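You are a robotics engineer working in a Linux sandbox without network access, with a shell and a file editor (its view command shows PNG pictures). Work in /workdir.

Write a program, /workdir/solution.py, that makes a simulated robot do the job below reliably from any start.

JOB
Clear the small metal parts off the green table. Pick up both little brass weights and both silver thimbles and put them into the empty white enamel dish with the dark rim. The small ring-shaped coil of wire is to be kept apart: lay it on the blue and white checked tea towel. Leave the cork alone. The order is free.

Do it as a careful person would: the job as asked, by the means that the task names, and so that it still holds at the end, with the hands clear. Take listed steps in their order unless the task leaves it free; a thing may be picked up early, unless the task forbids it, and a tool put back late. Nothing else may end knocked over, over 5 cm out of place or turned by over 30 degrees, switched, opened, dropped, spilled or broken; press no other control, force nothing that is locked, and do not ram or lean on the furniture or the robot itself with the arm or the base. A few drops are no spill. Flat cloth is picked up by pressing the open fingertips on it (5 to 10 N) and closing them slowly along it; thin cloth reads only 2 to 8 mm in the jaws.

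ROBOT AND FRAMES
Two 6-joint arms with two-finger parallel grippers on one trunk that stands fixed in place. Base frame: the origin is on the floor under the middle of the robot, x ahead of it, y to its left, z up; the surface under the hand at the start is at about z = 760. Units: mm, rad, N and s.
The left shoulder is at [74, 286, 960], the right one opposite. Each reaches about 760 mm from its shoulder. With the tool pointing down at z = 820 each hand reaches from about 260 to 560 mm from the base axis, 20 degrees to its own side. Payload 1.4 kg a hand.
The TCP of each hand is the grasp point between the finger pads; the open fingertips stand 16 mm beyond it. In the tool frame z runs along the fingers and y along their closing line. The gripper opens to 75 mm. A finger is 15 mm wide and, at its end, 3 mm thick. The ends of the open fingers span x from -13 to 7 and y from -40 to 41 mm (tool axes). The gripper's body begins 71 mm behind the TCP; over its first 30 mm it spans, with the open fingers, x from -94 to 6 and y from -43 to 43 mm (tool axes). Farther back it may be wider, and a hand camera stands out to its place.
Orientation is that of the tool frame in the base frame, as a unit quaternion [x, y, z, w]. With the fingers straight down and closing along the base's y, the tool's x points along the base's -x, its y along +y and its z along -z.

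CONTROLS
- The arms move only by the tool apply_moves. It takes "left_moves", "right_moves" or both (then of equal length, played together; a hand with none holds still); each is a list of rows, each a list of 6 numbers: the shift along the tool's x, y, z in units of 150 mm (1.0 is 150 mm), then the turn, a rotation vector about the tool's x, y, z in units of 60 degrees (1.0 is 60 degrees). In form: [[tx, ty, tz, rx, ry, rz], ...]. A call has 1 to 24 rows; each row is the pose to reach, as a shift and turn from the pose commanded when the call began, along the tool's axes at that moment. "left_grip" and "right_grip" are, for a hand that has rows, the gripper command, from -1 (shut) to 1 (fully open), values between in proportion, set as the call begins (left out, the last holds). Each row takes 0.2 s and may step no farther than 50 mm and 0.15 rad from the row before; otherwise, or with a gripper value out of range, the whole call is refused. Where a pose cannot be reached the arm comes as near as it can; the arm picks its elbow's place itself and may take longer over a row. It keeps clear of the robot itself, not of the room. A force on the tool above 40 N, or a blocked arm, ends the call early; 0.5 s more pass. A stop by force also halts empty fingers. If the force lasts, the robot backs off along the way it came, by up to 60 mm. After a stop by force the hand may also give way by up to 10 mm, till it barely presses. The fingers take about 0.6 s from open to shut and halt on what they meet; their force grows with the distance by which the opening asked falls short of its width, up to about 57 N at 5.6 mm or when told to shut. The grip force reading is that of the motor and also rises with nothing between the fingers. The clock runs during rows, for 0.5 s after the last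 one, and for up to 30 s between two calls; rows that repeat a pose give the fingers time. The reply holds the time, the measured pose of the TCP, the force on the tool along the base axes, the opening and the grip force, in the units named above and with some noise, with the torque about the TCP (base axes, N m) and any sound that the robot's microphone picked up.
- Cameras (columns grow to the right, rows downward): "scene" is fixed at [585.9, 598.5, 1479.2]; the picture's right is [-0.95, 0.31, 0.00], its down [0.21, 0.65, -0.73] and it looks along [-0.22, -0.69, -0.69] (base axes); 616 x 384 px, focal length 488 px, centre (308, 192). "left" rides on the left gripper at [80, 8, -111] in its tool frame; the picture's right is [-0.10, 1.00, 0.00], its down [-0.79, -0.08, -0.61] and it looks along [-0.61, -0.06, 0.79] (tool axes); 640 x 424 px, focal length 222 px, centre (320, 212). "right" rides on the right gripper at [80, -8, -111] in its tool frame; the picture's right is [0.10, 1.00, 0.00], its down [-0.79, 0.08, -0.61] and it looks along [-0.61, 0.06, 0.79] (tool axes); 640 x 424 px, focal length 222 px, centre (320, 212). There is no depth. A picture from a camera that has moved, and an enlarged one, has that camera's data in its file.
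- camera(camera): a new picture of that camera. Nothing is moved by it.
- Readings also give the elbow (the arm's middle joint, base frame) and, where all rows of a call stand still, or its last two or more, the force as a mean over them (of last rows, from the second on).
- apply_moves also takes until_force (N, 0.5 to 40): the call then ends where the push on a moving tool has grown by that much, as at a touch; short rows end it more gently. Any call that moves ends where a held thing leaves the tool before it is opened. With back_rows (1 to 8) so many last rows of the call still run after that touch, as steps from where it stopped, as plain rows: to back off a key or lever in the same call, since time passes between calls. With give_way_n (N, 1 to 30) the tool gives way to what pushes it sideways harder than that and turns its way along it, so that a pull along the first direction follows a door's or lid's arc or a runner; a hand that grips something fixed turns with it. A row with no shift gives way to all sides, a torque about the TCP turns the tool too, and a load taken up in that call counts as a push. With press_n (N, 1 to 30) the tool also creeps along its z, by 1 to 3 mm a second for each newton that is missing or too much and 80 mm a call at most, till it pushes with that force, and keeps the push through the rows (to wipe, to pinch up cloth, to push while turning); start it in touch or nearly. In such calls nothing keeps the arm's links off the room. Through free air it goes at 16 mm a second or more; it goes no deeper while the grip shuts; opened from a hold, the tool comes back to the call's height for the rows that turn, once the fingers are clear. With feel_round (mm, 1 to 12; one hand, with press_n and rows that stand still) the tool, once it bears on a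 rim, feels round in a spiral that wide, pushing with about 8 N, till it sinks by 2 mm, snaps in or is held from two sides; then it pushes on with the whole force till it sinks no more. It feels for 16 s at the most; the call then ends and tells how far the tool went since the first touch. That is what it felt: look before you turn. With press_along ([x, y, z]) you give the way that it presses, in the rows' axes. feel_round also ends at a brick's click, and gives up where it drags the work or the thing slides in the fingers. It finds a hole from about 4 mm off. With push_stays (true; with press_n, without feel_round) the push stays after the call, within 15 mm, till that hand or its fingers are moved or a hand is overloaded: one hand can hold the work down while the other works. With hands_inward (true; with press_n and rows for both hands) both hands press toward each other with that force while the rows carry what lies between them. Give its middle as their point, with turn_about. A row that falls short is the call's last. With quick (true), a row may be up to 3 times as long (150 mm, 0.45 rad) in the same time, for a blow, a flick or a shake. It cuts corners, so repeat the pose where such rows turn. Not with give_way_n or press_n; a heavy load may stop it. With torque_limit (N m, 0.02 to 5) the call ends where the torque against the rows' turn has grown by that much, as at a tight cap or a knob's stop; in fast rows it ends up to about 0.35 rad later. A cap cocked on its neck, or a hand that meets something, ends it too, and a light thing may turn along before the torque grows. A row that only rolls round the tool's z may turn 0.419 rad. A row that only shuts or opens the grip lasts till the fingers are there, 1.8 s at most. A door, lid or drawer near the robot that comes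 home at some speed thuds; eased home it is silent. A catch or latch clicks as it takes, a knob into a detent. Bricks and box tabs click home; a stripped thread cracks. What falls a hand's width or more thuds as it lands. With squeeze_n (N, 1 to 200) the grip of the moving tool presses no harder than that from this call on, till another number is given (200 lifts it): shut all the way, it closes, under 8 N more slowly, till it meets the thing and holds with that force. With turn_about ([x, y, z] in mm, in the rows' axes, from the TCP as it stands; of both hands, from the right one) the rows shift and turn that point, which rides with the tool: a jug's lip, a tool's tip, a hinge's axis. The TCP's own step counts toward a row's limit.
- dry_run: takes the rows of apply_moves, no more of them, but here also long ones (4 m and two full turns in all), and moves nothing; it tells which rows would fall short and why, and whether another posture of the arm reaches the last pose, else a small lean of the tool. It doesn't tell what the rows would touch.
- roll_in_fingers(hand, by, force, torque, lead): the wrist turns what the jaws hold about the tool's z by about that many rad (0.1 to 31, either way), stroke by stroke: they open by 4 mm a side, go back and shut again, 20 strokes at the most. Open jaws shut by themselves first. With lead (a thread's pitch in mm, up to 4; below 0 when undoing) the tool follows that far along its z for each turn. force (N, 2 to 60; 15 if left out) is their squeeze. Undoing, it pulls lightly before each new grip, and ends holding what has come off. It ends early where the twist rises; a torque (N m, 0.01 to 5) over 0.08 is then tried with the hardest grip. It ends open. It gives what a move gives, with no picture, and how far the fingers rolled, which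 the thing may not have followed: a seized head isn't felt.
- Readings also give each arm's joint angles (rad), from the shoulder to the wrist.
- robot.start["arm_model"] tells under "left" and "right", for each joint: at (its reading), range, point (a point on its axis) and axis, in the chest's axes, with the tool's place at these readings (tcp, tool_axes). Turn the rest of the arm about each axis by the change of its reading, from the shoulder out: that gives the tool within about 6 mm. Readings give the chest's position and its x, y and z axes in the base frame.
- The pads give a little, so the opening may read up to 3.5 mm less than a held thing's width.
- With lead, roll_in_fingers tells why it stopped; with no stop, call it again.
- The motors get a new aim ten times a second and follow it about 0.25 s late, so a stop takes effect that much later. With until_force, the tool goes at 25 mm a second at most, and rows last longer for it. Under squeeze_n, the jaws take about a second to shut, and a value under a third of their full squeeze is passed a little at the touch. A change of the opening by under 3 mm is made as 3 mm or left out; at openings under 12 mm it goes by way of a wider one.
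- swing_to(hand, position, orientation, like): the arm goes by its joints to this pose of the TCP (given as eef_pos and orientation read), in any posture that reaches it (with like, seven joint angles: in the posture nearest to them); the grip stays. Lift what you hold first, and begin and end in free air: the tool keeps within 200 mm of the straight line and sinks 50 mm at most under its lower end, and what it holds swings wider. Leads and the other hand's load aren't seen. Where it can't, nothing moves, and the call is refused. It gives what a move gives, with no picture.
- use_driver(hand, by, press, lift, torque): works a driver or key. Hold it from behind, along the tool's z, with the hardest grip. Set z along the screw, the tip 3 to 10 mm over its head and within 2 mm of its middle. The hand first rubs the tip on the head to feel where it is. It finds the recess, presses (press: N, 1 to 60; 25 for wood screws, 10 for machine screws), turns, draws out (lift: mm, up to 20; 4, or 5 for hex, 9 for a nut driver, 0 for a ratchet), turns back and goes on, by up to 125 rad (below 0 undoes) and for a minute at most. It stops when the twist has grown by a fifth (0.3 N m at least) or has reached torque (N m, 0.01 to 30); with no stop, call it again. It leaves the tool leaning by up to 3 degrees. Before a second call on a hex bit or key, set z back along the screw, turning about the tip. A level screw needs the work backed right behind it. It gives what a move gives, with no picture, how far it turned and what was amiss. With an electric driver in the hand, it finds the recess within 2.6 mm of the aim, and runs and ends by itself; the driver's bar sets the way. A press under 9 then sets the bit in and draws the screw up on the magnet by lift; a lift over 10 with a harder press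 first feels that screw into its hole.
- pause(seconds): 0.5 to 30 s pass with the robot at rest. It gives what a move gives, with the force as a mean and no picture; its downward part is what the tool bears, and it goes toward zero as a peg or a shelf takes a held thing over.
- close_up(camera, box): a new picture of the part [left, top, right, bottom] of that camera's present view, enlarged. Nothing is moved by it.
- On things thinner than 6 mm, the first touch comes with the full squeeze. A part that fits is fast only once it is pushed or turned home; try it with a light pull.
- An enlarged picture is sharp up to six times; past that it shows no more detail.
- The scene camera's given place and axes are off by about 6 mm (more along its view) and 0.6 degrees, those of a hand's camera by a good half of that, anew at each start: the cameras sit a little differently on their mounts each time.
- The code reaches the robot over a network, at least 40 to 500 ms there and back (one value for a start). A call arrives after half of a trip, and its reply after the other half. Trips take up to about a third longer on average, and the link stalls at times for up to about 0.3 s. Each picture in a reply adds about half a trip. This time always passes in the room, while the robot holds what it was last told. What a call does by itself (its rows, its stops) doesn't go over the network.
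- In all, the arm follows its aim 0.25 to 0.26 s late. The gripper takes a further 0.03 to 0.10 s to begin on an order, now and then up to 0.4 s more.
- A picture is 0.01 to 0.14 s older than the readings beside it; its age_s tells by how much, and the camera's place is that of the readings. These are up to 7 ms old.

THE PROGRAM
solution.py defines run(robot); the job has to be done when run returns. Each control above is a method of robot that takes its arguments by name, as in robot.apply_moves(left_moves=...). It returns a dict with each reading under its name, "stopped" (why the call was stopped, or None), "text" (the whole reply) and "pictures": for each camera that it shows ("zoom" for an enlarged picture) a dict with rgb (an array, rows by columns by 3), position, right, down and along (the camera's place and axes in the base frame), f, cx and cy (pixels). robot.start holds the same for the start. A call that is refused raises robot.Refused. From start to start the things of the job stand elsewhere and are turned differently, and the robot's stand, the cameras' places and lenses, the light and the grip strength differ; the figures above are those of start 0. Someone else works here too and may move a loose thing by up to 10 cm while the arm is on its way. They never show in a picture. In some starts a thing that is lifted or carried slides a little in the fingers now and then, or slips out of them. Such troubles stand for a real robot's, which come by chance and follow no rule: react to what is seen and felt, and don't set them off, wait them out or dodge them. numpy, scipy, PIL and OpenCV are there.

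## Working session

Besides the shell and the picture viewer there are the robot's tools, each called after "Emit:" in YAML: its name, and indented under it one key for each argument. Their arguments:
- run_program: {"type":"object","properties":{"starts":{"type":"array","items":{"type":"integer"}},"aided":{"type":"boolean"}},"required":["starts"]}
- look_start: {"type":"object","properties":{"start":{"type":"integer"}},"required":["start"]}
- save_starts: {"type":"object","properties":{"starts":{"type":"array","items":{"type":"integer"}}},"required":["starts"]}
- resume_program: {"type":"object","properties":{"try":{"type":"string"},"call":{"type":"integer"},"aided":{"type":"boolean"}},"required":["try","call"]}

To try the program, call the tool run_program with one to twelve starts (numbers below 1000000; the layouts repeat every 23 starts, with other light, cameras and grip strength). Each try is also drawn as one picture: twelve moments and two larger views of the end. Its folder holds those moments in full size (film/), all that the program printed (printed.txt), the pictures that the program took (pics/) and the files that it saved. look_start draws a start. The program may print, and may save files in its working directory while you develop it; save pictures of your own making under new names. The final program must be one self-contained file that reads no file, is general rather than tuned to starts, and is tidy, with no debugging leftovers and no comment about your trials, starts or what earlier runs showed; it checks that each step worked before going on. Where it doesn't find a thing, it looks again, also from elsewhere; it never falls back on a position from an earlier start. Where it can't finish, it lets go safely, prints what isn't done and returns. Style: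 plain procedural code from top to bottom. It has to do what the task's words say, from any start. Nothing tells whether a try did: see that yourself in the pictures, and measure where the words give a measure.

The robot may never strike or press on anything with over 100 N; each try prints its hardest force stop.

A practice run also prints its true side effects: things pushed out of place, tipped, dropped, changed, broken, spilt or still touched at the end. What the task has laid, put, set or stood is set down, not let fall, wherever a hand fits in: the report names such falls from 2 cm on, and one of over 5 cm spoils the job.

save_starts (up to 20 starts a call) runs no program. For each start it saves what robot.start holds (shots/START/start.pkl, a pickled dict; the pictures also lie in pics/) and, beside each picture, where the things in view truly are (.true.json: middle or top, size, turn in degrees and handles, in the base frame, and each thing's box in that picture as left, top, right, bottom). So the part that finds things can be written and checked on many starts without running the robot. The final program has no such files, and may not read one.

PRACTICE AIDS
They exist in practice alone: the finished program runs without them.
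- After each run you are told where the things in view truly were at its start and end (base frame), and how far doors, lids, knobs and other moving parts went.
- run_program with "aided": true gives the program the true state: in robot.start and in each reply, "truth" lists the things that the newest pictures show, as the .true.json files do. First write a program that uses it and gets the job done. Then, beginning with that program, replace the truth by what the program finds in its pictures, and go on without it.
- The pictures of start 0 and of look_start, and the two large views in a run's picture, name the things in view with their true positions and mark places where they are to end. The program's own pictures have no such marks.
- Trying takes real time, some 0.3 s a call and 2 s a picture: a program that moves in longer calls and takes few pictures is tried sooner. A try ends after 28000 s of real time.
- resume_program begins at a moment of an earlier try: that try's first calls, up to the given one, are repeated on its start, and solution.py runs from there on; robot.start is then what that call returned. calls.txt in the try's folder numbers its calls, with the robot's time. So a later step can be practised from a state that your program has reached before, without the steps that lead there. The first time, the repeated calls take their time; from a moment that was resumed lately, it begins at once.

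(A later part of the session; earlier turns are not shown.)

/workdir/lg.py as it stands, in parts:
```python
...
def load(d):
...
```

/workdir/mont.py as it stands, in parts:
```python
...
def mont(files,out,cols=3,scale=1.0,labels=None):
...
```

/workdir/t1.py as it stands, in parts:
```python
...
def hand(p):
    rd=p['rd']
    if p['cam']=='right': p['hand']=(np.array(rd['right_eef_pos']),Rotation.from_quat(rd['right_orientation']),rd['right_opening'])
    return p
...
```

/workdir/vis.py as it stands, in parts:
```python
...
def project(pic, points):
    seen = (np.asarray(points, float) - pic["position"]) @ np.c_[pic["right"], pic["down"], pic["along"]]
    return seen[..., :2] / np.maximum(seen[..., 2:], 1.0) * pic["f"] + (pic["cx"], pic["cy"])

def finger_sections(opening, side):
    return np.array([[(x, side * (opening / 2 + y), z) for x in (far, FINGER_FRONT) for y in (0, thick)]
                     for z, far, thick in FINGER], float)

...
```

View /workdir/my/s1.png

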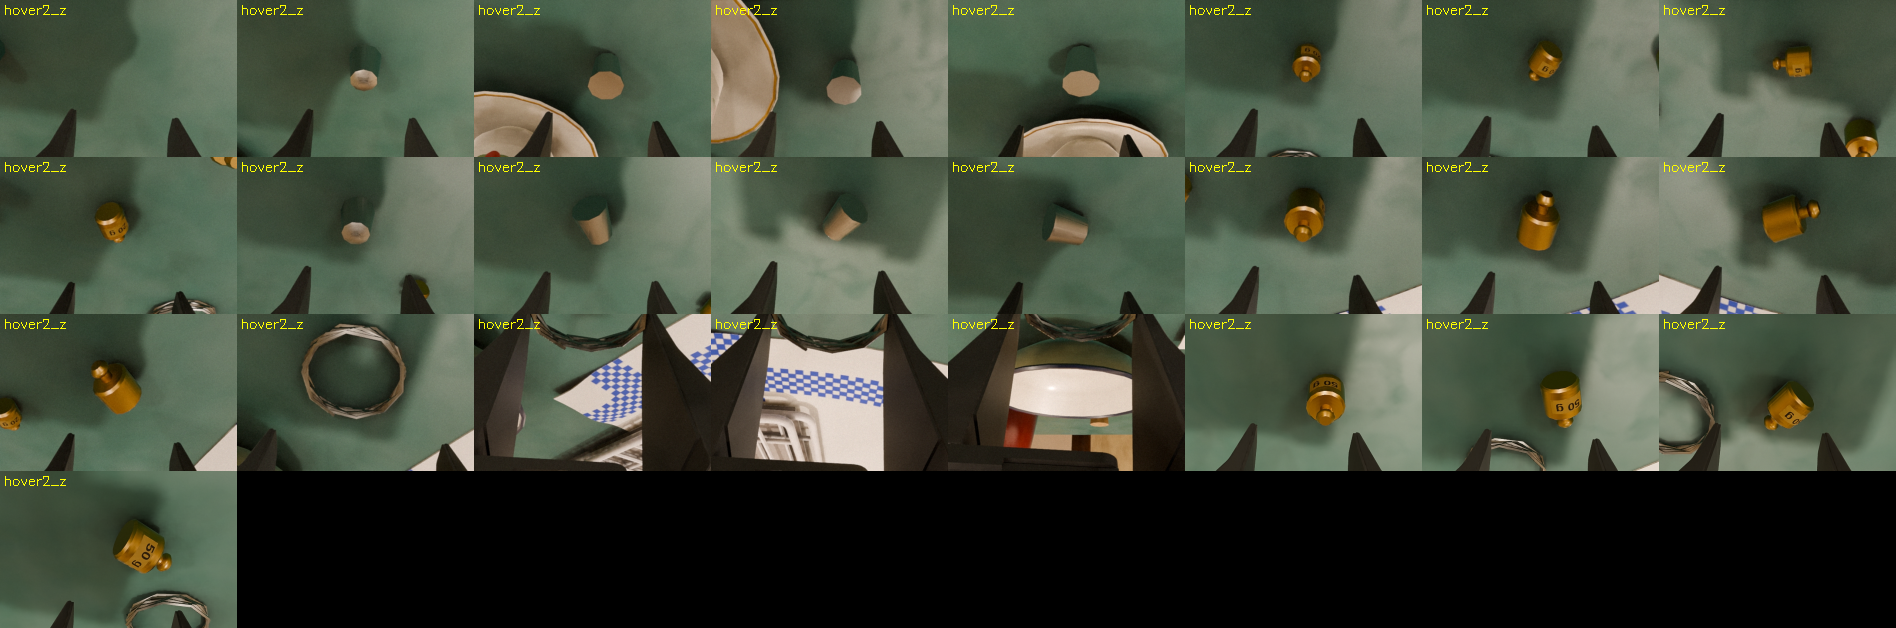

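```bash
cd /workdir && ls && cat aided.py && cat vis.py && cat t1.py && cat lg.py mont.py
```

```text
aided.py
kin.py
lg.py
mont.py
my
pics
pnp.py
pnp2.py
rect.py
runs
shots
solution.py
start0
t1.py
tab.py
vis.py
import pickle,time,numpy as np,cv2
from scipy.spatial.transform import Rotation as Rot
TABLE=760.; SH=np.array([60.,-300.])
def pose(yaw,tilt):
    return (Rot.from_euler('z',yaw)*Rot.from_euler('y',np.pi-np.radians(tilt)))
def az(p): return np.arctan2(p[1]-SH[1],p[0]-SH[0])
def need(p):
    r=np.linalg.norm(np.array(p[:2])-SH)
    return float(np.interp(r,[440,500,550,600,650,700],[0,13,23,32,42,55]))
def project(pic,P):
    c=(np.asarray(P,float)-pic['position'])@np.c_[pic['right'],pic['down'],pic['along']]
    return c[...,:2]/np.maximum(c[...,2:],1e-3)*pic['f']+[pic['cx'],pic['cy']]
def run(robot):
    log=[]; S={'truth':{}}; out=open('notes.txt','w')
    def say(*a): print(*a,file=out,flush=True)
    def rec(tag,f,**k):
        r=f(**k)
        if 'right_eef_pos' in r: S['r']=r
        q=dict(r); q['pictures']={c:{a:(b if a!='rgb' else cv2.imencode('.png',b)[1]) for a,b in p.items()} for c,p in r.get('pictures',{}).items()}
        log.append((tag,k,q,S['r'] and {a:b for a,b in S['r'].items() if a.startswith('right')}))
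        if r['stopped']: say('STOP',tag,r['stopped'],r['text'][:200])
        if any(a for a in r if 'sound' in a or 'hear' in a): say('SOUND',r['text'])
        return r
    def go(p,R=None,step=30,hold=0,**k):
        p=np.array(p,float); R=S['R'] if R is None else R
        d=S['R'].inv().apply(p-S['p']); w=(S['R'].inv()*R).as_rotvec()
        n=int(max(1,np.ceil(np.linalg.norm(d)/step),np.ceil(np.linalg.norm(w)/.12)))
        rows=[list(np.r_[d/150,w/(np.pi/3)]*(min(i,n)/n)) for i in range(1,n+1+hold)]
        S['p'],S['R']=p,R
        r=rec('mv',robot.apply_moves,right_moves=rows,**k)
        if r['stopped']:
            S['p']=np.array(r['right_eef_pos']);S['R']=Rot.from_quat(r['right_orientation'])
        return r
    def at(): return np.array(S['r']['right_eef_pos'])
    def snap(tag,P=None,zoom=3):
        r=rec(tag,robot.camera,camera='right'); S['truth']=r['truth']
        if P is not None:
            u=project(r['pictures']['right'],P); w,h=320/zoom,212/zoom
            u=np.clip(u,[w,h],[640-w,424-h])
            rec(tag+'_z',robot.close_up,camera='right',box=[int(u[0]-w),int(u[1]-h),int(u[0]+w),int(u[1]+h)])
    def near(name,p):
        c=[np.array(t['centre']) for t in S['truth'] if t['name']==name]
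        return min(c,key=lambda c:np.linalg.norm(c[:2]-p[:2])) if c else p
    def down(goal,z):
        c=S['p'].copy(); c[:2]+=goal[:2]-at()[:2]; c[2]=z
        return go(c,step=10)
    def touch(goal,zc):
        down(goal,zc+14); down(goal,zc+4)
        for i in range(8):
            z0=at()[2]; c=S['p'].copy()
            if i==0: c[:2]+=goal[:2]-at()[:2]
            c[2]-=4; go(c,step=4)
            say('  touch',np.round(at()-goal,1),round(at()[2]-S['p'][2],1),S['r']['right_ft_force'])
            if z0-at()[2]<1.3 and at()[2]-S['p'][2]>7: break
        c=S['p'].copy(); c[2]=at()[2]-4; go(c)
    S['r']=robot.start
    rec('swingL',robot.swing_to,hand='left',position=[200,480,1000],orientation=list(pose(0.9,0).as_quat()))
    S['p']=np.array([300,-250,1000.]);S['R']=pose(0,0)
    rec('swing',robot.swing_to,hand='right',position=list(S['p']),orientation=list(S['R'].as_quat()))
    r=rec('scene',robot.camera,camera='scene')
    things={(t['name'],tuple(t['centre'])) for t in r['truth']}
    rec('tips',robot.close_up,camera='right',box=[240,140,400,246])
    for p,y,t in [((290,-220,1000),0,0),((420,-200,980),0.1,0),((520,-170,970),0.2,18)]:
        go(p,pose(y,t),step=45); snap('survey'); things|={(t['name'],tuple(t['centre'])) for t in S['truth']}
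        for b in [[0,0,320,212],[160,0,480,212],[320,0,640,212]]: rec('survey_z',robot.close_up,camera='right',box=b)
    T={n:np.array(c) for n,c in things}
    todo=sorted([(n,np.array(c)) for n,c in things if n in('thimble','fifty gram weight','twenty gram weight')],key=lambda t:-t[1][0])+[('coil of wire',T['coil of wire'])]
    slots=[(12,-19),(12,19),(-16,-19),(-16,19)]
    for k,(n,c) in enumerate(todo):
      for attempt in range(3):
        say('==',n,c)
        coil=n.startswith('coil')
        tilt=max(need(c),12); yaw=az(c)
        others=[(o,12) for m,o in todo[k+1:]]+[(T['nut dish'],80)]
        def clear(y): 
            v=np.array([-np.sin(y),np.cos(y)])
            return min(14,min(np.linalg.norm(c[:2]+s*v*24-o[:2])-r-6 for o,r in others for s in(-1,1)))-abs(y-yaw)*3
        yaw=max(yaw+np.radians(np.arange(-60,61,15)),key=clear)
        if abs(yaw-az(c))>.6 and tilt>12: tilt+=6
        R=pose(yaw,tilt); zc=TABLE+16*np.cos(np.radians(tilt))+7*np.sin(np.radians(tilt))
        def tcp(c): return np.r_[(c-R.apply([0,0,8]))[:2],zc]
        g=tcp(c)
        go([g[0],g[1],zc+90],R,step=40,right_grip=1 if coil else 0.15); snap('hover1',c); c=near(n,c); g=tcp(c)
        go([g[0],g[1],zc+60]); down(g,zc+36); snap('hover2',c,4); c2=near(n,c)
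        if np.linalg.norm(c2-c)>5: say('MOVED',c,c2); c=c2; continue
        touch(g,zc); snap('touch',c,4); ztouch=at()[2]-zc
        if k==0:
            u=project(log[2][2]['pictures']['scene'],at()+[0,0,40]); rec('side',robot.close_up,camera='scene',box=[int(u[0]-60),int(u[1]-40),int(u[0]+60),int(u[1]+40)])
        r=go(S['p'],right_grip=-1,squeeze_n=20,hold=3); say('grip',r['right_opening'],r['right_finger_force'],'ztouch',round(ztouch,1),'tilt',tilt)
        r=go(S['p']+[0,0,50],step=12); snap('held',at(),4); say('lift',r['right_opening'])
        if r['right_opening']<2: c=near(n,c); go(S['p']+[0,0,40],right_grip=0); continue
        if coil:
            w=T['tea towel']; d=np.array([w[0]-80,w[1]-100,TABLE])
        else:
            d=near('nut dish',T['nut dish']); a=az(d); d=np.r_[d[:2]+Rot.from_euler('z',a).apply([*slots[k],0])[:2],TABLE+6]
        tilt=max(need(d),tilt if coil else 12); R=pose(az(d),tilt); zc=d[2]+16*np.cos(np.radians(tilt))+7*np.sin(np.radians(tilt)); g=tcp(d)
        v=np.array([np.cos(az(d)),np.sin(az(d)),0])
        r=go(g+[0,0,75]-v*25,R,step=25); snap('before',d,2)
        if r['right_opening']<2: say('LOST'); go(S['p']+[0,0,40],right_grip=0); go((420,-200,980),pose(.1,0)); snap('lost',c,2); c=near(n,c); continue
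        if not coil:
            d2=near('nut dish',T['nut dish']); g[:2]+=(d2-T['nut dish'])[:2] if np.linalg.norm(d2-T['nut dish'])>15 else 0; T['nut dish']=d2
        go(g+[0,0,60]); down(g,zc+35); touch(g,zc); say('place z',round(at()[2]-zc,1),'tilt',tilt,S['r']['right_opening'])
        o=S['r']['right_opening']
        go(S['p'],right_grip=min(1,(o+(20 if coil else 12))/37.5-1),hold=2); snap('released',d,3)
        go(S['p']+[0,0,75]-v*15,step=15); snap('after',d,2)
        say('end',[(t['name'][:6],t['centre'],t.get('tilt')) for t in S['truth'] if t['name'] in(n,'nut dish')])
        break
    go((420,-200,980),pose(.1,0),right_grip=1); snap('final',T['nut dish'],2)
    pickle.dump(log,open('log.pkl','wb'))
import cv2
import numpy as np
from scipy.spatial.transform import Rotation

TABLE_Z = 760.0
# Round things as stacked pieces: (radius, height) of each piece's lower and upper end.
SHAPES = {
    "thimble": [((9.0, 0.0), (7.0, 19.5))],
    "small weight": [((7.2, 0.0), (7.2, 12.5)), ((2.8, 16.5), (2.8, 19.0))],
    "large weight": [((10.0, 0.0), (10.0, 17.0)), ((3.7, 22.5), (3.7, 25.5))],
    "cork": [((10.0, 0.0), (12.0, 34.0))],
    "coil": [((26.0, 4.0), (26.0, 6.0)), ((21.5, 5.0), (21.5, 7.0))],
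}
# Cross sections of a finger: tool z, tool x of its far edge, thickness.
FINGER = [(16, -7, 3), (1, -18, 4), (-14, -33, 6), (-29, -52, 11), (-44, -94, 18), (-66, -94, 29)]
FINGER_FRONT = 7
ROUND = np.array([(np.cos(a), np.sin(a)) for a in np.linspace(0, 2 * np.pi, 20, endpoint=False)])

def project(pic, points):
    seen = (np.asarray(points, float) - pic["position"]) @ np.c_[pic["right"], pic["down"], pic["along"]]
    return seen[..., :2] / np.maximum(seen[..., 2:], 1.0) * pic["f"] + (pic["cx"], pic["cy"])

def finger_sections(opening, side):
    return np.array([[(x, side * (opening / 2 + y), z) for x in (far, FINGER_FRONT) for y in (0, thick)]
                     for z, far, thick in FINGER], float)

def hand_mask(pic):
    mask = np.zeros(pic["rgb"].shape[:2], np.uint8)
    if "hand" in pic:
        position, turn, opening = pic["hand"]
        pieces = [[(x, y, z) for x in (-94, FINGER_FRONT) for y in (-70, 70) for z in (-56, -125)]]
        for side in (-1, 1):
            sections = finger_sections(opening, side)
            pieces += [np.vstack(pair) for pair in zip(sections, sections[1:])]
        for piece in pieces:
            outline = cv2.convexHull(project(pic, position + turn.apply(piece)).astype(np.int32))
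            cv2.fillConvexPoly(mask, outline, 1)
            cv2.polylines(mask, [outline], True, 1, max(2, int(pic["f"] / 60)))
    return mask

def top_view(pic, centre, half, level, scale):
    corner = np.asarray(centre[:2], float) - half
    steps = np.arange(int(2 * half * scale) + 1) / scale
    x, y = np.meshgrid(corner[0] + steps, corner[1] + steps, indexing="ij")
    where = project(pic, np.dstack([x, y, np.full_like(x, level)])).astype(np.float32) - 0.5
    detail = pic["f"] / np.linalg.norm(np.r_[centre[:2], level] - pic["position"])
    rgb = cv2.GaussianBlur(pic["rgb"].astype(np.float32), (0, 0), max(0.5, 0.4 * detail / scale))
    return {"rgb": cv2.remap(rgb, where, None, cv2.INTER_LINEAR, borderMode=cv2.BORDER_REPLICATE),
            "seen": cv2.remap(1 - hand_mask(pic), where, None, cv2.INTER_NEAREST) > 0,
            "corner": corner, "scale": scale, "level": level, "eye": pic["position"], "detail": detail}

def to_view(view, points):
    rays = np.asarray(points, float) - view["eye"]
    flat = view["eye"][:2] + rays[..., :2] * (view["level"] - view["eye"][2]) / rays[..., 2:]
    return (flat - view["corner"]) * view["scale"]

def from_view(view, cell, z):
    flat = view["corner"] + np.asarray(cell, float) / view["scale"]
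    share = (z - view["eye"][2]) / (view["level"] - view["eye"][2])
    return np.r_[view["eye"][:2] + (flat - view["eye"][:2]) * share, z]

def blur(image, sigma):
    return cv2.GaussianBlur(image.astype(np.float32), (0, 0), sigma)

def edge_field(view):
    scale = view["scale"]
    light = blur(np.log(view["rgb"] + 20), 0.4 * scale)
    d_row, d_col = (scale * d for d in np.gradient(light, axis=(0, 1)))
    rr, cc, rc = (blur((a * b).sum(2), 0.6 * scale) for a, b in ((d_row, d_row), (d_col, d_col), (d_row, d_col)))
    grain = GK * np.percentile((rr + cc)[view["seen"]], 35) + GF
    return np.dstack([rr - cc, 2 * rc]) * (view["seen"] / (rr + cc + grain))[..., None].astype(np.float32)
GK=6;GF=1e-4

def outlines(view, kind, foot, axis):
    pieces = SHAPES[kind]
    (low, _), (high, length) = pieces[0]
    middle = np.array(foot, float)
    middle[2] += abs(axis[2]) * length / 2 + (1 - abs(axis[2])) * (low + high) / 2
    across = np.linalg.svd([axis])[2][1:]
    lines = []
    for piece in pieces:
        rings = [to_view(view, middle + (h - length / 2) * axis + r * ROUND @ across) for r, h in piece]
        lines.append(cv2.convexHull(np.vstack(rings).astype(np.float32))[:, 0])
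        if not lines[1:]:
            lines.append(rings[int(axis @ (view["eye"] - middle) > 0)])
    return lines

def match_outline(view, field, kind, foot, axis, reach):
    lines = outlines(view, kind, foot, np.array(axis, float))
    low = np.floor(np.vstack(lines).min(0)).astype(int) - 1
    size = np.ceil(np.vstack(lines).max(0)).astype(int) + 2 - low
    stamp = np.zeros((*size, 2), np.float32)
    for line in lines:
        ends = np.roll(line, 1, axis=0)
        angles = 2 * np.arctan2(*(ends - line).T[::-1])
        for a, b, angle in zip(np.rint(line - low).astype(int).tolist(), np.rint(ends - low).astype(int).tolist(), angles):
            cv2.line(stamp, a[::-1], b[::-1], (-np.cos(angle), -np.sin(angle)))
    pad = int(reach * view["scale"])
    shift = np.float32([[1, 0, pad - low[1]], [0, 1, pad - low[0]]])
    patch = cv2.warpAffine(field, shift, (int(size[1]) + 2 * pad, int(size[0]) + 2 * pad), flags=cv2.INTER_NEAREST)
    scores = cv2.matchTemplate(patch, stamp, cv2.TM_CCORR) / stamp.any(2).sum()
    best = np.unravel_index(scores.argmax(), scores.shape)
    middle = np.array(foot) + (0, 0, 10)
    found = from_view(view, to_view(view, middle) + best - pad, middle[2]) - (0, 0, 10)
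    return {"kind": kind, "at": found, "axis": np.array(axis, float), "score": float(scores.max())}

UP = (0, 0, 1)
def identify(view, field, foot, reach, kinds=("thimble", "small weight", "large weight", "cork")):
    fits = []
    for kind in kinds:
        axes = [UP, (0, 0, -1)] if kind == "thimble" else [UP]
        axes += [(c, s, 0) for c, s in ROUND]
        fits += [match_outline(view, field, kind, foot, axis, reach) for axis in axes]
    return max(fits, key=lambda fit: fit["score"] + 0.06 * fit["axis"][2].clip(0)),fits

def warm_excess(view):
    rgb = blur(view["rgb"], 0.6 * view["scale"]) + 8
    warm = np.log(rgb[..., 0] / rgb[..., 1])
    coded = np.clip(warm * 200 + 128, 0, 255).astype(np.uint8)
    chequer = np.indices(coded.shape).sum(0) % 2 * 255
    ground = cv2.medianBlur(np.where(view["seen"], coded, chequer).astype(np.uint8), int(25 * view["scale"]) * 2 + 1)
    return warm, (ground - 128.0) / 200
from lg import *; from mont import mont; from vis import *
import vis,glob,time
def hand(p):
    rd=p['rd']
    if p['cam']=='right': p['hand']=(np.array(rd['right_eef_pos']),Rotation.from_quat(rd['right_orientation']),rd['right_opening'])
    return p
NM={'thimble':'thimble','fifty gram weight':'large weight','twenty gram weight':'small weight','coil of wire':'coil','cork':'cork'}
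def draw(view,fit,col=(0,0,255),im=None):
    if im is None: im=(view['rgb'][...,::-1]*np.where(view['seen'],1,.5)[...,None]).astype(np.uint8).copy()
    for l in outlines(view,fit['kind'],fit['at'],fit['axis']): cv2.polylines(im,[np.rint(l[:,::-1]).astype(np.int32)],True,col,1)
    return im
def cases(tags,dirs):
    for d in dirs:
        P=load(d)
        for i,p in enumerate(P):
            if p['tag'] in tags:
                hand(p); tr=[t for t in P[i-1]['truth'] if t['name'] in NM]
                if not tr: continue
                t=min(tr,key=lambda t:np.linalg.norm(np.array(t['centre'][:2])-p['hand'][0][:2]))
                if np.linalg.norm(np.array(t['centre'][:2])-p['hand'][0][:2])<15 and t['centre'][2]<790: yield d,p,t
if __name__=='__main__':
    ims=[];lab=[];t0=time.time()
    for d,p,t in cases(('hover2_z',),sorted(glob.glob('runs/00[678]*'))):
        c=np.r_[t['centre'][:2],760.]
        v=top_view(p,c,45,770,2); F=edge_field(v)
        if NM[t['name']]=='coil': fit=match_outline(v,F,'coil',c,UP,20); fits=[fit]
        else: fit,fits=identify(v,F,c,20)
        oth=max([f['score'] for f in fits if f['kind']!=NM[t['name']]],default=0)
        ims.append(draw(v,fit)); lab.append(f"{'' if fit['kind']==NM[t['name']] else 'BAD'}{fit['kind'][:2]} {fit['score']:.2f}/{oth:.2f} {int(fit['axis'][2])} {t['tilt']}")
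    print(len(ims),time.time()-t0)
    mont(ims,'my/s1.png',11,1,lab)
import pickle,cv2,numpy as np
def load(d):
    log=pickle.load(open(d+'/log.pkl','rb'));out=[]
    for tag,k,r,rd in log:
        for c,p in r.get('pictures',{}).items():
            p=dict(p)
            if p['rgb'].ndim<3: p['rgb']=cv2.imdecode(p['rgb'],1)
            p.update(tag=tag,cam=k.get('camera'),rd=rd,truth=r.get('truth'),name=c); out.append(p)
    return out
import sys,cv2,numpy as np
def mont(files,out,cols=3,scale=1.0,labels=None):
    ims=[cv2.imread(f) if isinstance(f,str) else f for f in files]
    ims=[cv2.resize(i,None,fx=scale,fy=scale,interpolation=cv2.INTER_AREA if scale<1 else cv2.INTER_CUBIC) for i in ims]
    h=max(i.shape[0] for i in ims); w=max(i.shape[1] for i in ims)
    rows=(len(ims)+cols-1)//cols
    M=np.zeros((rows*h,cols*w,3),np.uint8)
    for k,i in enumerate(ims):
        r,c=divmod(k,cols)
        M[r*h:r*h+i.shape[0],c*w:c*w+i.shape[1]]=i
        lab=labels[k] if labels else (files[k][-28:] if isinstance(files[k],str) else str(k))
        cv2.putText(M,str(lab),(c*w+3,r*h+14),0,0.45,(0,255,255),1)
    cv2.imwrite(out,M)
if __name__=='__main__':
    mont(sys.argv[4:],sys.argv[1],int(sys.argv[2]),float(sys.argv[3]))
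```

```bash
cd /workdir && cat kin.py rect.py; ls runs; ls runs/007_start3; ls shots/0 shots/0/pics; cat shots/0/pics/*scene.true.json | head -60
```

```text
import numpy as np,pickle
from scipy.spatial.transform import Rotation as Rot
from scipy.optimize import least_squares
s=pickle.load(open('/workdir/shots/0/start.pkl','rb'))
def fk(q,hand='right',s=s):
    m=s['arm_model'][hand]
    R=np.eye(3);t=np.zeros(3)
    for i in range(7):
        a=np.array(m['axis'][i],float)
        if not a.any(): continue
        a/=np.linalg.norm(a)
        Ri=Rot.from_rotvec(a*(q[i]-m['at'][i])).as_matrix(); p=np.array(m['point'][i])
        t=t+R@(p-Ri@p); R=R@Ri
    C=np.array(s['chest axes']).T
    return C@(R@np.array(m['tcp'])+t)+s['chest position'], C@R@np.array(m['tool_axes']).T
def pose(yaw,tilt):
    return (Rot.from_euler('z',yaw)*Rot.from_euler('y',np.pi-tilt)).as_matrix()
def ik(p,R,hand='right',q0=None):
    m=s['arm_model'][hand]; idx=[0,1,3,4,5,6]
    rg=np.array(m['range'])[idx]
    def f(x):
        q=np.zeros(7);q[idx]=x
        a,B=fk(q,hand)
        return np.r_[a-p,200*Rot.from_matrix(B.T@R).as_rotvec()]
    r=least_squares(f,np.array(m['at'] if q0 is None else q0)[idx],bounds=(rg[:,0],rg[:,1]))
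    return r.x,np.linalg.norm(r.fun)
if __name__=='__main__':
    for i in range(1,8):
        t=pickle.load(open(f'shots/{i}/start.pkl','rb'))
        print(fk(t['right_joint angles'])[0]-t['right_eef_pos'])
    print(pose(0,0.3))
    for r in [200,250,300,400,450,500,550,600,650]:
        for tilt in [0,10,20,30,40]:
            q,e=ik(np.array([60+r,-300,776.]),pose(0,np.radians(tilt)))
            print(r,tilt,np.round(q,2),round(e,1))
import numpy as np,cv2,pickle
from mont import mont
def project(pic,P):
    c=(np.asarray(P,float)-pic['position'])@np.c_[pic['right'],pic['down'],pic['along']]
    return c[...,:2]/np.maximum(c[...,2:],1e-3)*pic['f']+[pic['cx'],pic['cy']]
def top(pic,x0,x1,y0,y1,z,s=1):
    X,Y=np.meshgrid(np.arange(x0,x1,1/s),np.arange(y0,y1,1/s),indexing='ij')
    u=project(pic,np.dstack([X,Y,0*X+z])).astype(np.float32)-.5
    return cv2.remap(pic['rgb'],u[...,0],u[...,1],cv2.INTER_LINEAR)
if __name__=='__main__':
    ims=[]
    for i,c in [(8,'scene'),(0,'scene'),(39,'scene'),(8,'right')]:
        s=pickle.load(open(f'shots/{i}/start.pkl','rb'))
        im=top(s['pictures'][c],150,850,-500,450,762,.8)[...,::-1].copy()
        for x in range(200,850,100): cv2.putText(im,str(x),(0,int((x-150)*.8)),0,.4,(0,0,255));cv2.line(im,(0,int((x-150)*.8)),(760,int((x-150)*.8)),(0,0,255))
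        for y in range(-400,450,100): cv2.putText(im,str(y),(int((y+500)*.8),30),0,.4,(0,0,255));cv2.line(im,(int((y+500)*.8),0),(int((y+500)*.8),560),(0,0,255))
        ims.append(im)
    mont(ims,'my/s1.png',2)
003_start0
004_start18
004_start22
004_start4
005_start18
005_start22
005_start4
006_start0
006_start9
007_start12
007_start17
007_start20
007_start3
007_start31
007_start33
007_start39
007_start5
008_start22
008_start4
calls.txt
film
film.png
log.pkl
notes.txt
pics
printed.txt
solution.py
shots/0:
pics
start.pkl

shots/0/pics:
000_left.json
000_left.png
000_left.true.json
000_right.json
000_right.png
000_right.true.json
000_scene.json
000_scene.png
000_scene.true.json
{"time_s": 0.0, "things": [{"name": "coil of wire", "centre": [429.0, -62.0, 765.0], "size": [54.0, 54.0, 10.0], "yaw": 122.0, "tilt": 1, "foot_top_z": [759.0, 770.0], "box": [275, 215, 302, 236]}, {"name": "tea towel", "centre": [499.0, 209.0, 761.0], "corners": [[668.0, 399.0, 761.0], [375.0, 445.0, 761.0], [326.0, 25.0, 761.0], [617.0, -18.0, 767.0]], "top_z": 768.0, "own_corners": [[375.0, 445.0, 761.0], [326.0, 25.0, 761.0], [617.0, -18.0, 767.0], [668.0, 399.0, 761.0]], "lies_open": 1.0, "box": [197, 245, 394, 384]}, {"name": "thimble", "centre": [409.0, -267.0, 770.0], "size": [18.0, 18.0, 21.0], "yaw": -179.0, "tilt": 0, "foot_top_z": [760.0, 781.0], "box": [268, 155, 276, 165]}, {"name": "nut dish", "centre": [610.0, -140.0, 781.0], "size": [150.0, 150.0, 41.0], "yaw": 93.0, "tilt": 0, "foot_top_z": [760.0, 801.0], "box": [150, 181, 227, 239]}, {"name": "thimble", "centre": [588.0, -246.0, 770.0], "size": [18.0, 18.0, 21.0], "yaw": -88.0, "tilt": 0, "foot_top_z": [760.0, 781.0]}, {"name": "fifty gram weight", "centre": [382.0, -162.0, 773.0], "size": [20.0, 20.0, 27.0], "yaw": -3.0, "tilt":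 0, "foot_top_z": [760.0, 787.0], "box": [292, 179, 301, 192]}, {"name": "twenty gram weight", "centre": [394.0, -214.0, 770.0], "size": [14.0, 14.0, 20.0], "yaw": -139.0, "tilt": 0, "foot_top_z": [760.0, 780.0], "box": [281, 168, 288, 177]}, {"name": "coffee cup", "centre": [575.0, -459.0, 790.0], "size": [84.0, 61.0, 52.0], "yaw": -120.0, "tilt": 0, "foot_top_z": [764.0, 816.0], "box": [170, 106, 198, 136]}, {"name": "saucer", "centre": [580.0, -450.0, 769.0], "size": [116.0, 110.0, 19.0], "yaw": -103.0, "tilt": 0, "foot_top_z": [760.0, 779.0], "box": [163, 115, 210, 141]}, {"name": "coffee pot", "centre": [728.0, -350.0, 810.0], "size": [190.0, 72.0, 100.0], "yaw": -10.0, "tilt": 0, "foot_top_z": [760.0, 860.0], "box": [72, 132, 170, 176]}]}
```

```bash
cd /workdir && sed -i 's/angles = 2 \* np.arctan2(\*(ends - line).T\[::-1\])/angles = (2 * np.arctan2(*(ends - line).T[::-1])).tolist()/' vis.py && python t1.py
```

```text
93 23.331804990768433
```

View /workdir/start0/pics/000_scene.png

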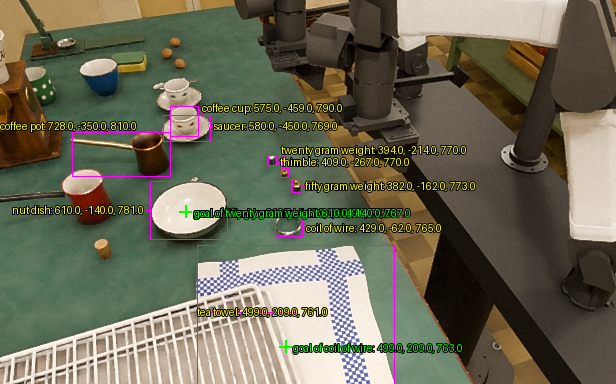

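View /workdir/my/s1.png

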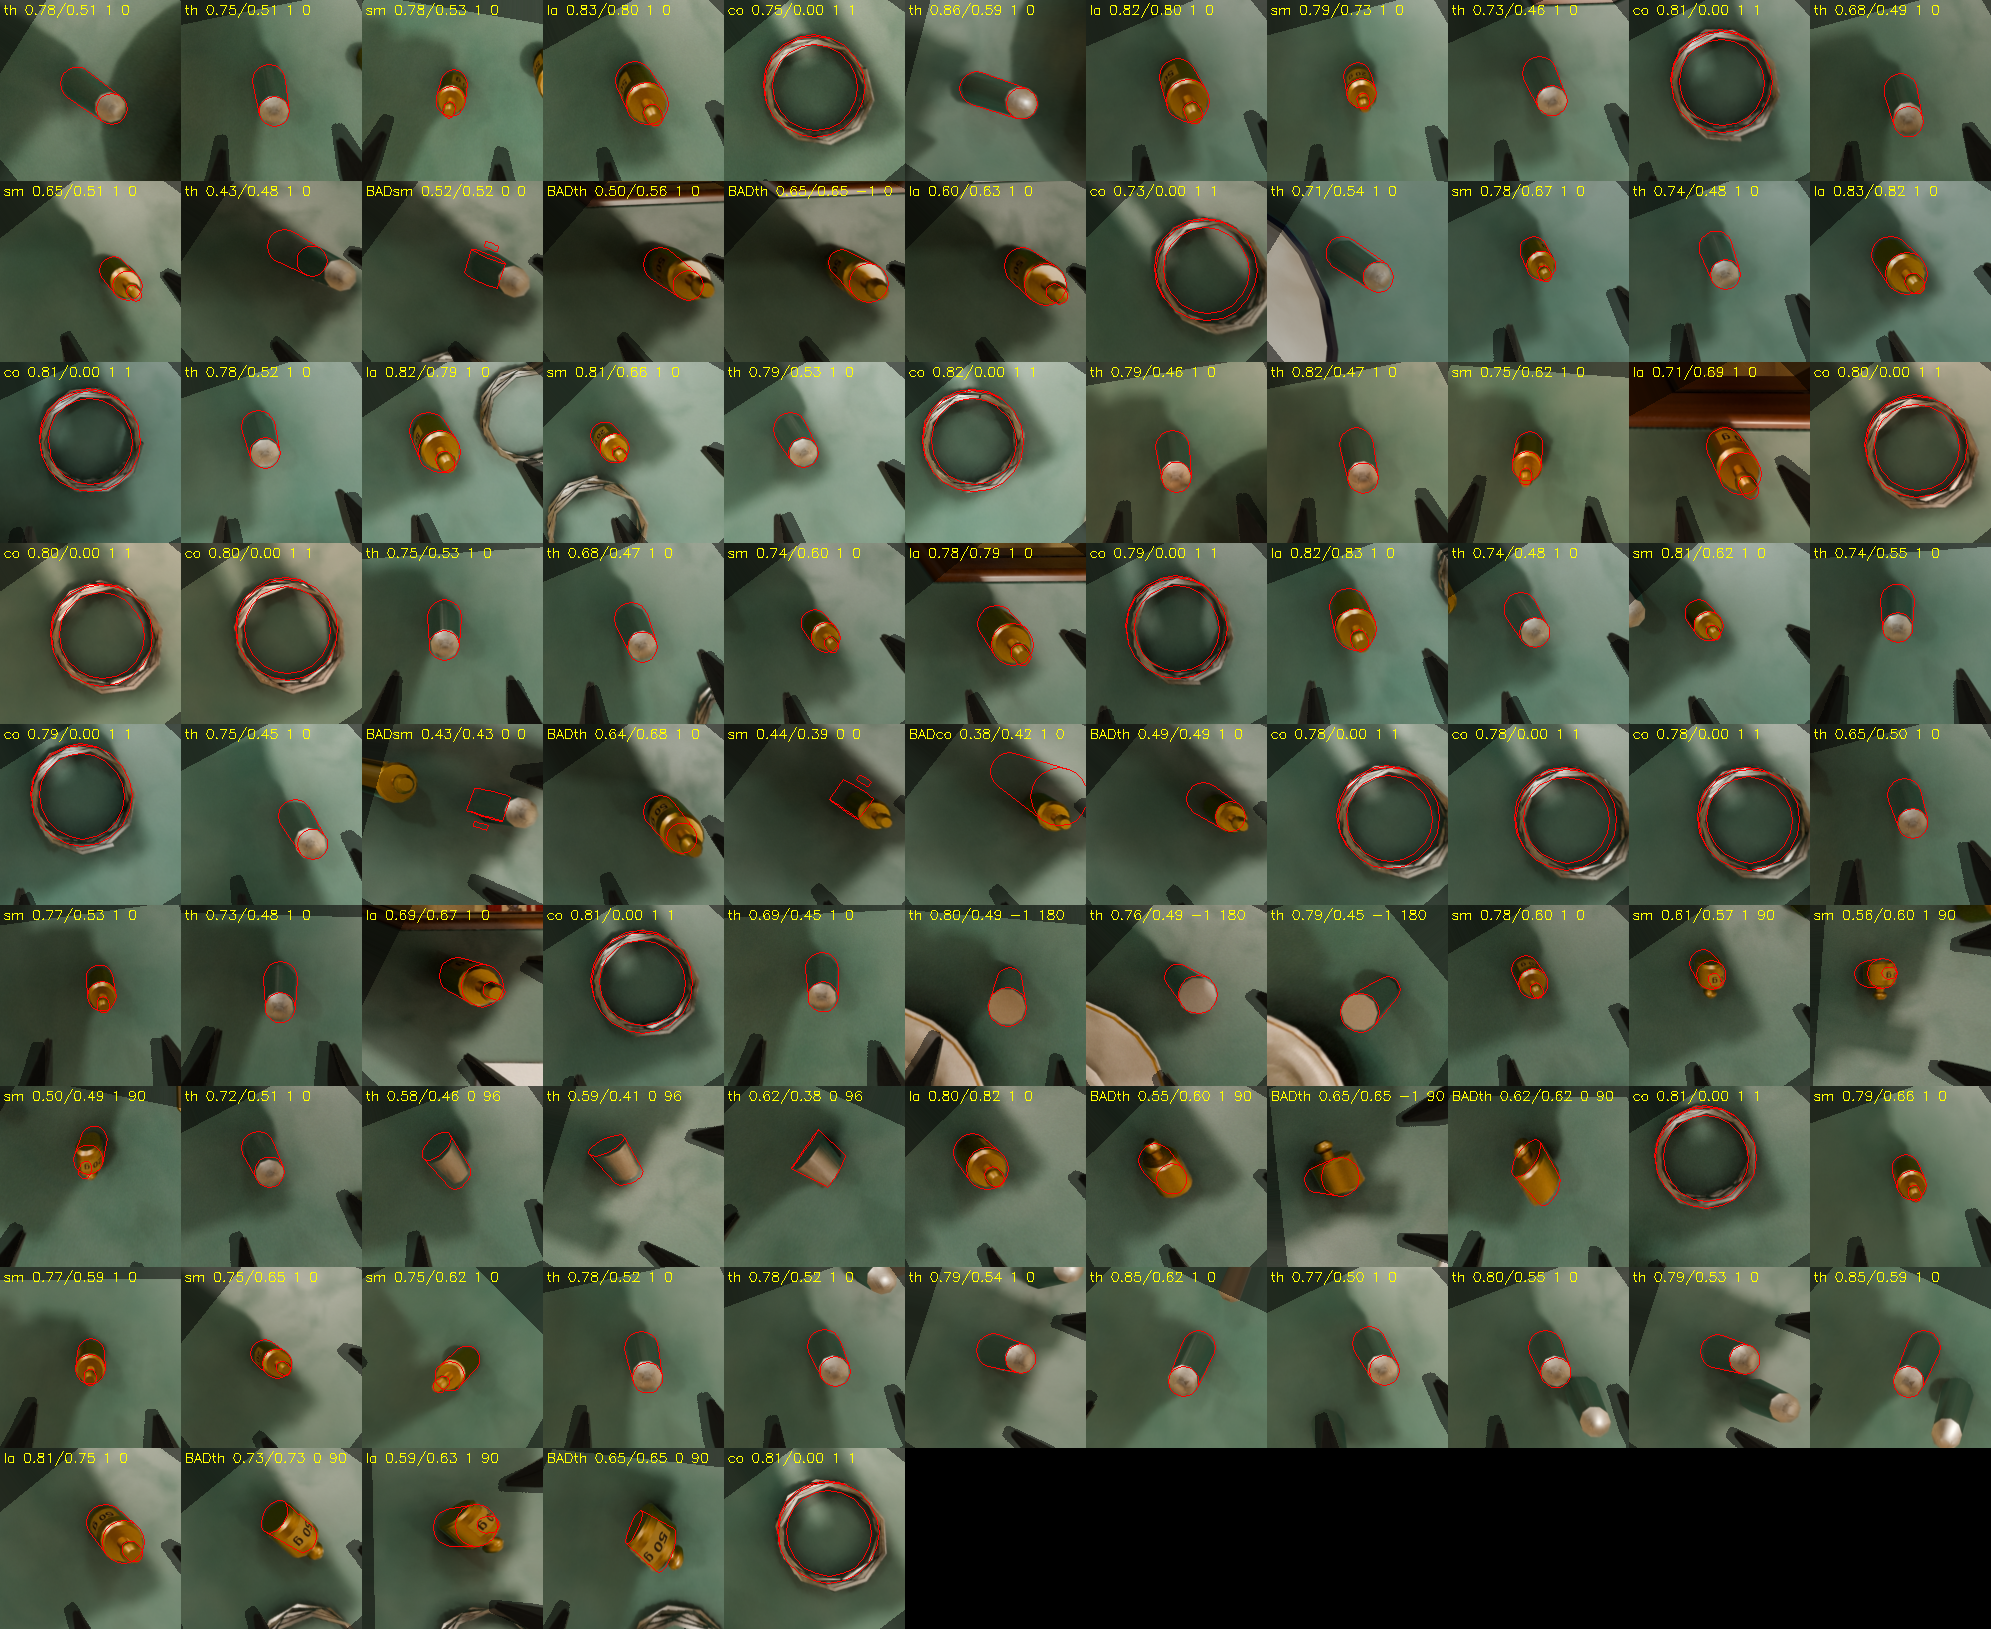

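```bash
cd /workdir && cat > t2.py <<'E'
from t1 import *
ims=[];lab=[]
for d in sorted(glob.glob('runs/00[678]*')):
    for p in load(d):
        if p['tag']=='tips':
            hand(p); im=p['rgb'][...,::-1].copy()
            pos,R,o=p['hand']
            for s in(-1,1):
                for u in project(p,pos+R.apply(finger_sections(75,s)[:3].reshape(-1,3))): cv2.circle(im,tuple(np.rint(u).astype(int).tolist()),3,(0,0,255),-1)
            ims.append(im[100:]); lab.append(d[5:])
mont(ims,'my/s1.png',4,.6,lab)
E
python t2.py; grep -A14 '==' runs/007_start5/notes.txt | head -70
```

```text
== thimble [ 378. -251.  770.]
  touch [-0.5 -0.1  3.2] 3.2 [-0.3, -0.8, 2.4]
  touch [-0.2 -0.1  0.1] 4.1 [1.5, -0.2, 4.0]
  touch [-0.2  0.1 -0.1] 7.9 [-0.9, -1.7, 6.4]
grip 16.4 15.9 ztouch 0.2 tilt 12
lift 16.4
  touch [-1.9  0.4  4.7] 4.7 [5.5, 0.9, 0.3]
  touch [-1.3 -0.   1.7] 5.7 [7.7, 2.9, -0.3]
  touch [-1.2 -0.   0.7] 8.7 [-3.3, -0.5, 2.3]
place z 1.3 tilt 22.21761368077764 16.4
end [('thimbl', [290.0, -330.0, 770.0], 0), ('nut di', [581.0, -184.0, 781.0], 0), ('thimbl', [598.0, -201.0, 774.0], 0)]
== twenty gram weight [ 359. -311.  770.]
MOVED [ 359. -311.  770.] [ 431. -289.  770.]
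== twenty gram weight [ 431. -289.  770.]
  touch [-1.  -0.4  4.9] 4.9 [0.8, -0.6, 2.0]
  touch [-1.4  0.   1.2] 5.2 [1.3, 0.5, 1.7]
  touch [-1.1  0.   0.1] 8.1 [-1.0, -0.2, 4.0]
grip 13.6 16.3 ztouch 0.4 tilt 12
lift 13.3
  touch [1.5 1.2 4.6] 4.6 [5.0, 0.1, 2.9]
  touch [1.2 1.5 4.3] 8.3 [9.9, 1.5, 2.4]
place z 4.4 tilt 22.217613680777617 13.3
end [('nut di', [581.0, -184.0, 781.0], 0), ('twenty', [593.0, -163.0, 774.0], 0)]
== thimble [ 290. -330.  770.]
  touch [-0.8  0.3  2. ] 2.0 [0.2, -0.6, 1.5]
  touch [-0.5 -0.1  0.6] 4.6 [-1.0, -0.9, 6.1]
  touch [-0.4 -0.2  0.2] 8.2 [-2.8, 0.7, 12.7]
grip 16.4 16.3 ztouch 0.6 tilt 12
lift 16.4
  touch [0.1 0.6 8.8] 8.8 [3.9, 1.2, 1.8]
  touch [0.  1.  5.1] 9.1 [0.5, -0.2, 2.2]
  touch [0.3 0.5 1.7] 9.7 [-3.0, -0.8, 2.0]
  touch [0.5 0.1 1.4] 13.4 [-4.8, -1.2, 4.1]
place z 1.7 tilt 16.62118742082571 15.7
end [('thimbl', [568.0, -207.0, 774.0], 0), ('nut di', [581.0, -184.0, 781.0], 0), ('thimbl', [598.0, -201.0, 774.0], 0)]
== fifty gram weight [229. -35. 773.]
  touch [-0.3  0.8  4.6] 4.6 [0.3, -0.3, 3.2]
  touch [0.1 0.7 2.2] 6.2 [-1.1, -1.4, 5.2]
  touch [0.3 0.5 2. ] 10.0 [-1.2, -0.1, 7.4]
grip 18.9 16.2 ztouch 2.5 tilt 12
lift 18.9
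  touch [-0.   0.2  4.3] 4.3 [2.5, 0.2, 1.6]
  touch [-0.1  0.4  1.1] 5.1 [-12.7, -3.5, 1.1]
  touch [ 0.2  0.3 -0.3] 7.7 [6.3, 1.6, 4.1]
  touch [ 0.1  0.8 -0.5] 11.5 [9.0, 1.8, 3.2]
place z -0.3 tilt 16.62118742082571 18.9
end [('nut di', [581.0, -182.0, 781.0], 0), ('fifty ', [563.0, -168.0, 777.0], 0)]
== coil of wire [ 389. -136.  765.]
  touch [-0.5  0.7  5.4] 5.4 [-0.5, 0.8, 1.4]
  touch [-0.3  0.8  1.3] 5.3 [-0.5, -0.2, 1.5]
  touch [-0.2  0.4  0.8] 8.8 [0.2, 0.4, 4.1]
grip 52.8 16.4 ztouch 1.1 tilt 12
lift 52.8
  touch [ 0.6 -0.7  5.6] 5.6 [1.5, 2.6, 0.8]
  touch [-0.3  0.1  4.6] 8.6 [1.3, -0.4, 2.2]
place z 5.1 tilt 12 52.8
end [('coil o', [369.0, 57.0, 765.0], 1), ('nut di', [581.0, -182.0, 781.0], 0)]
```

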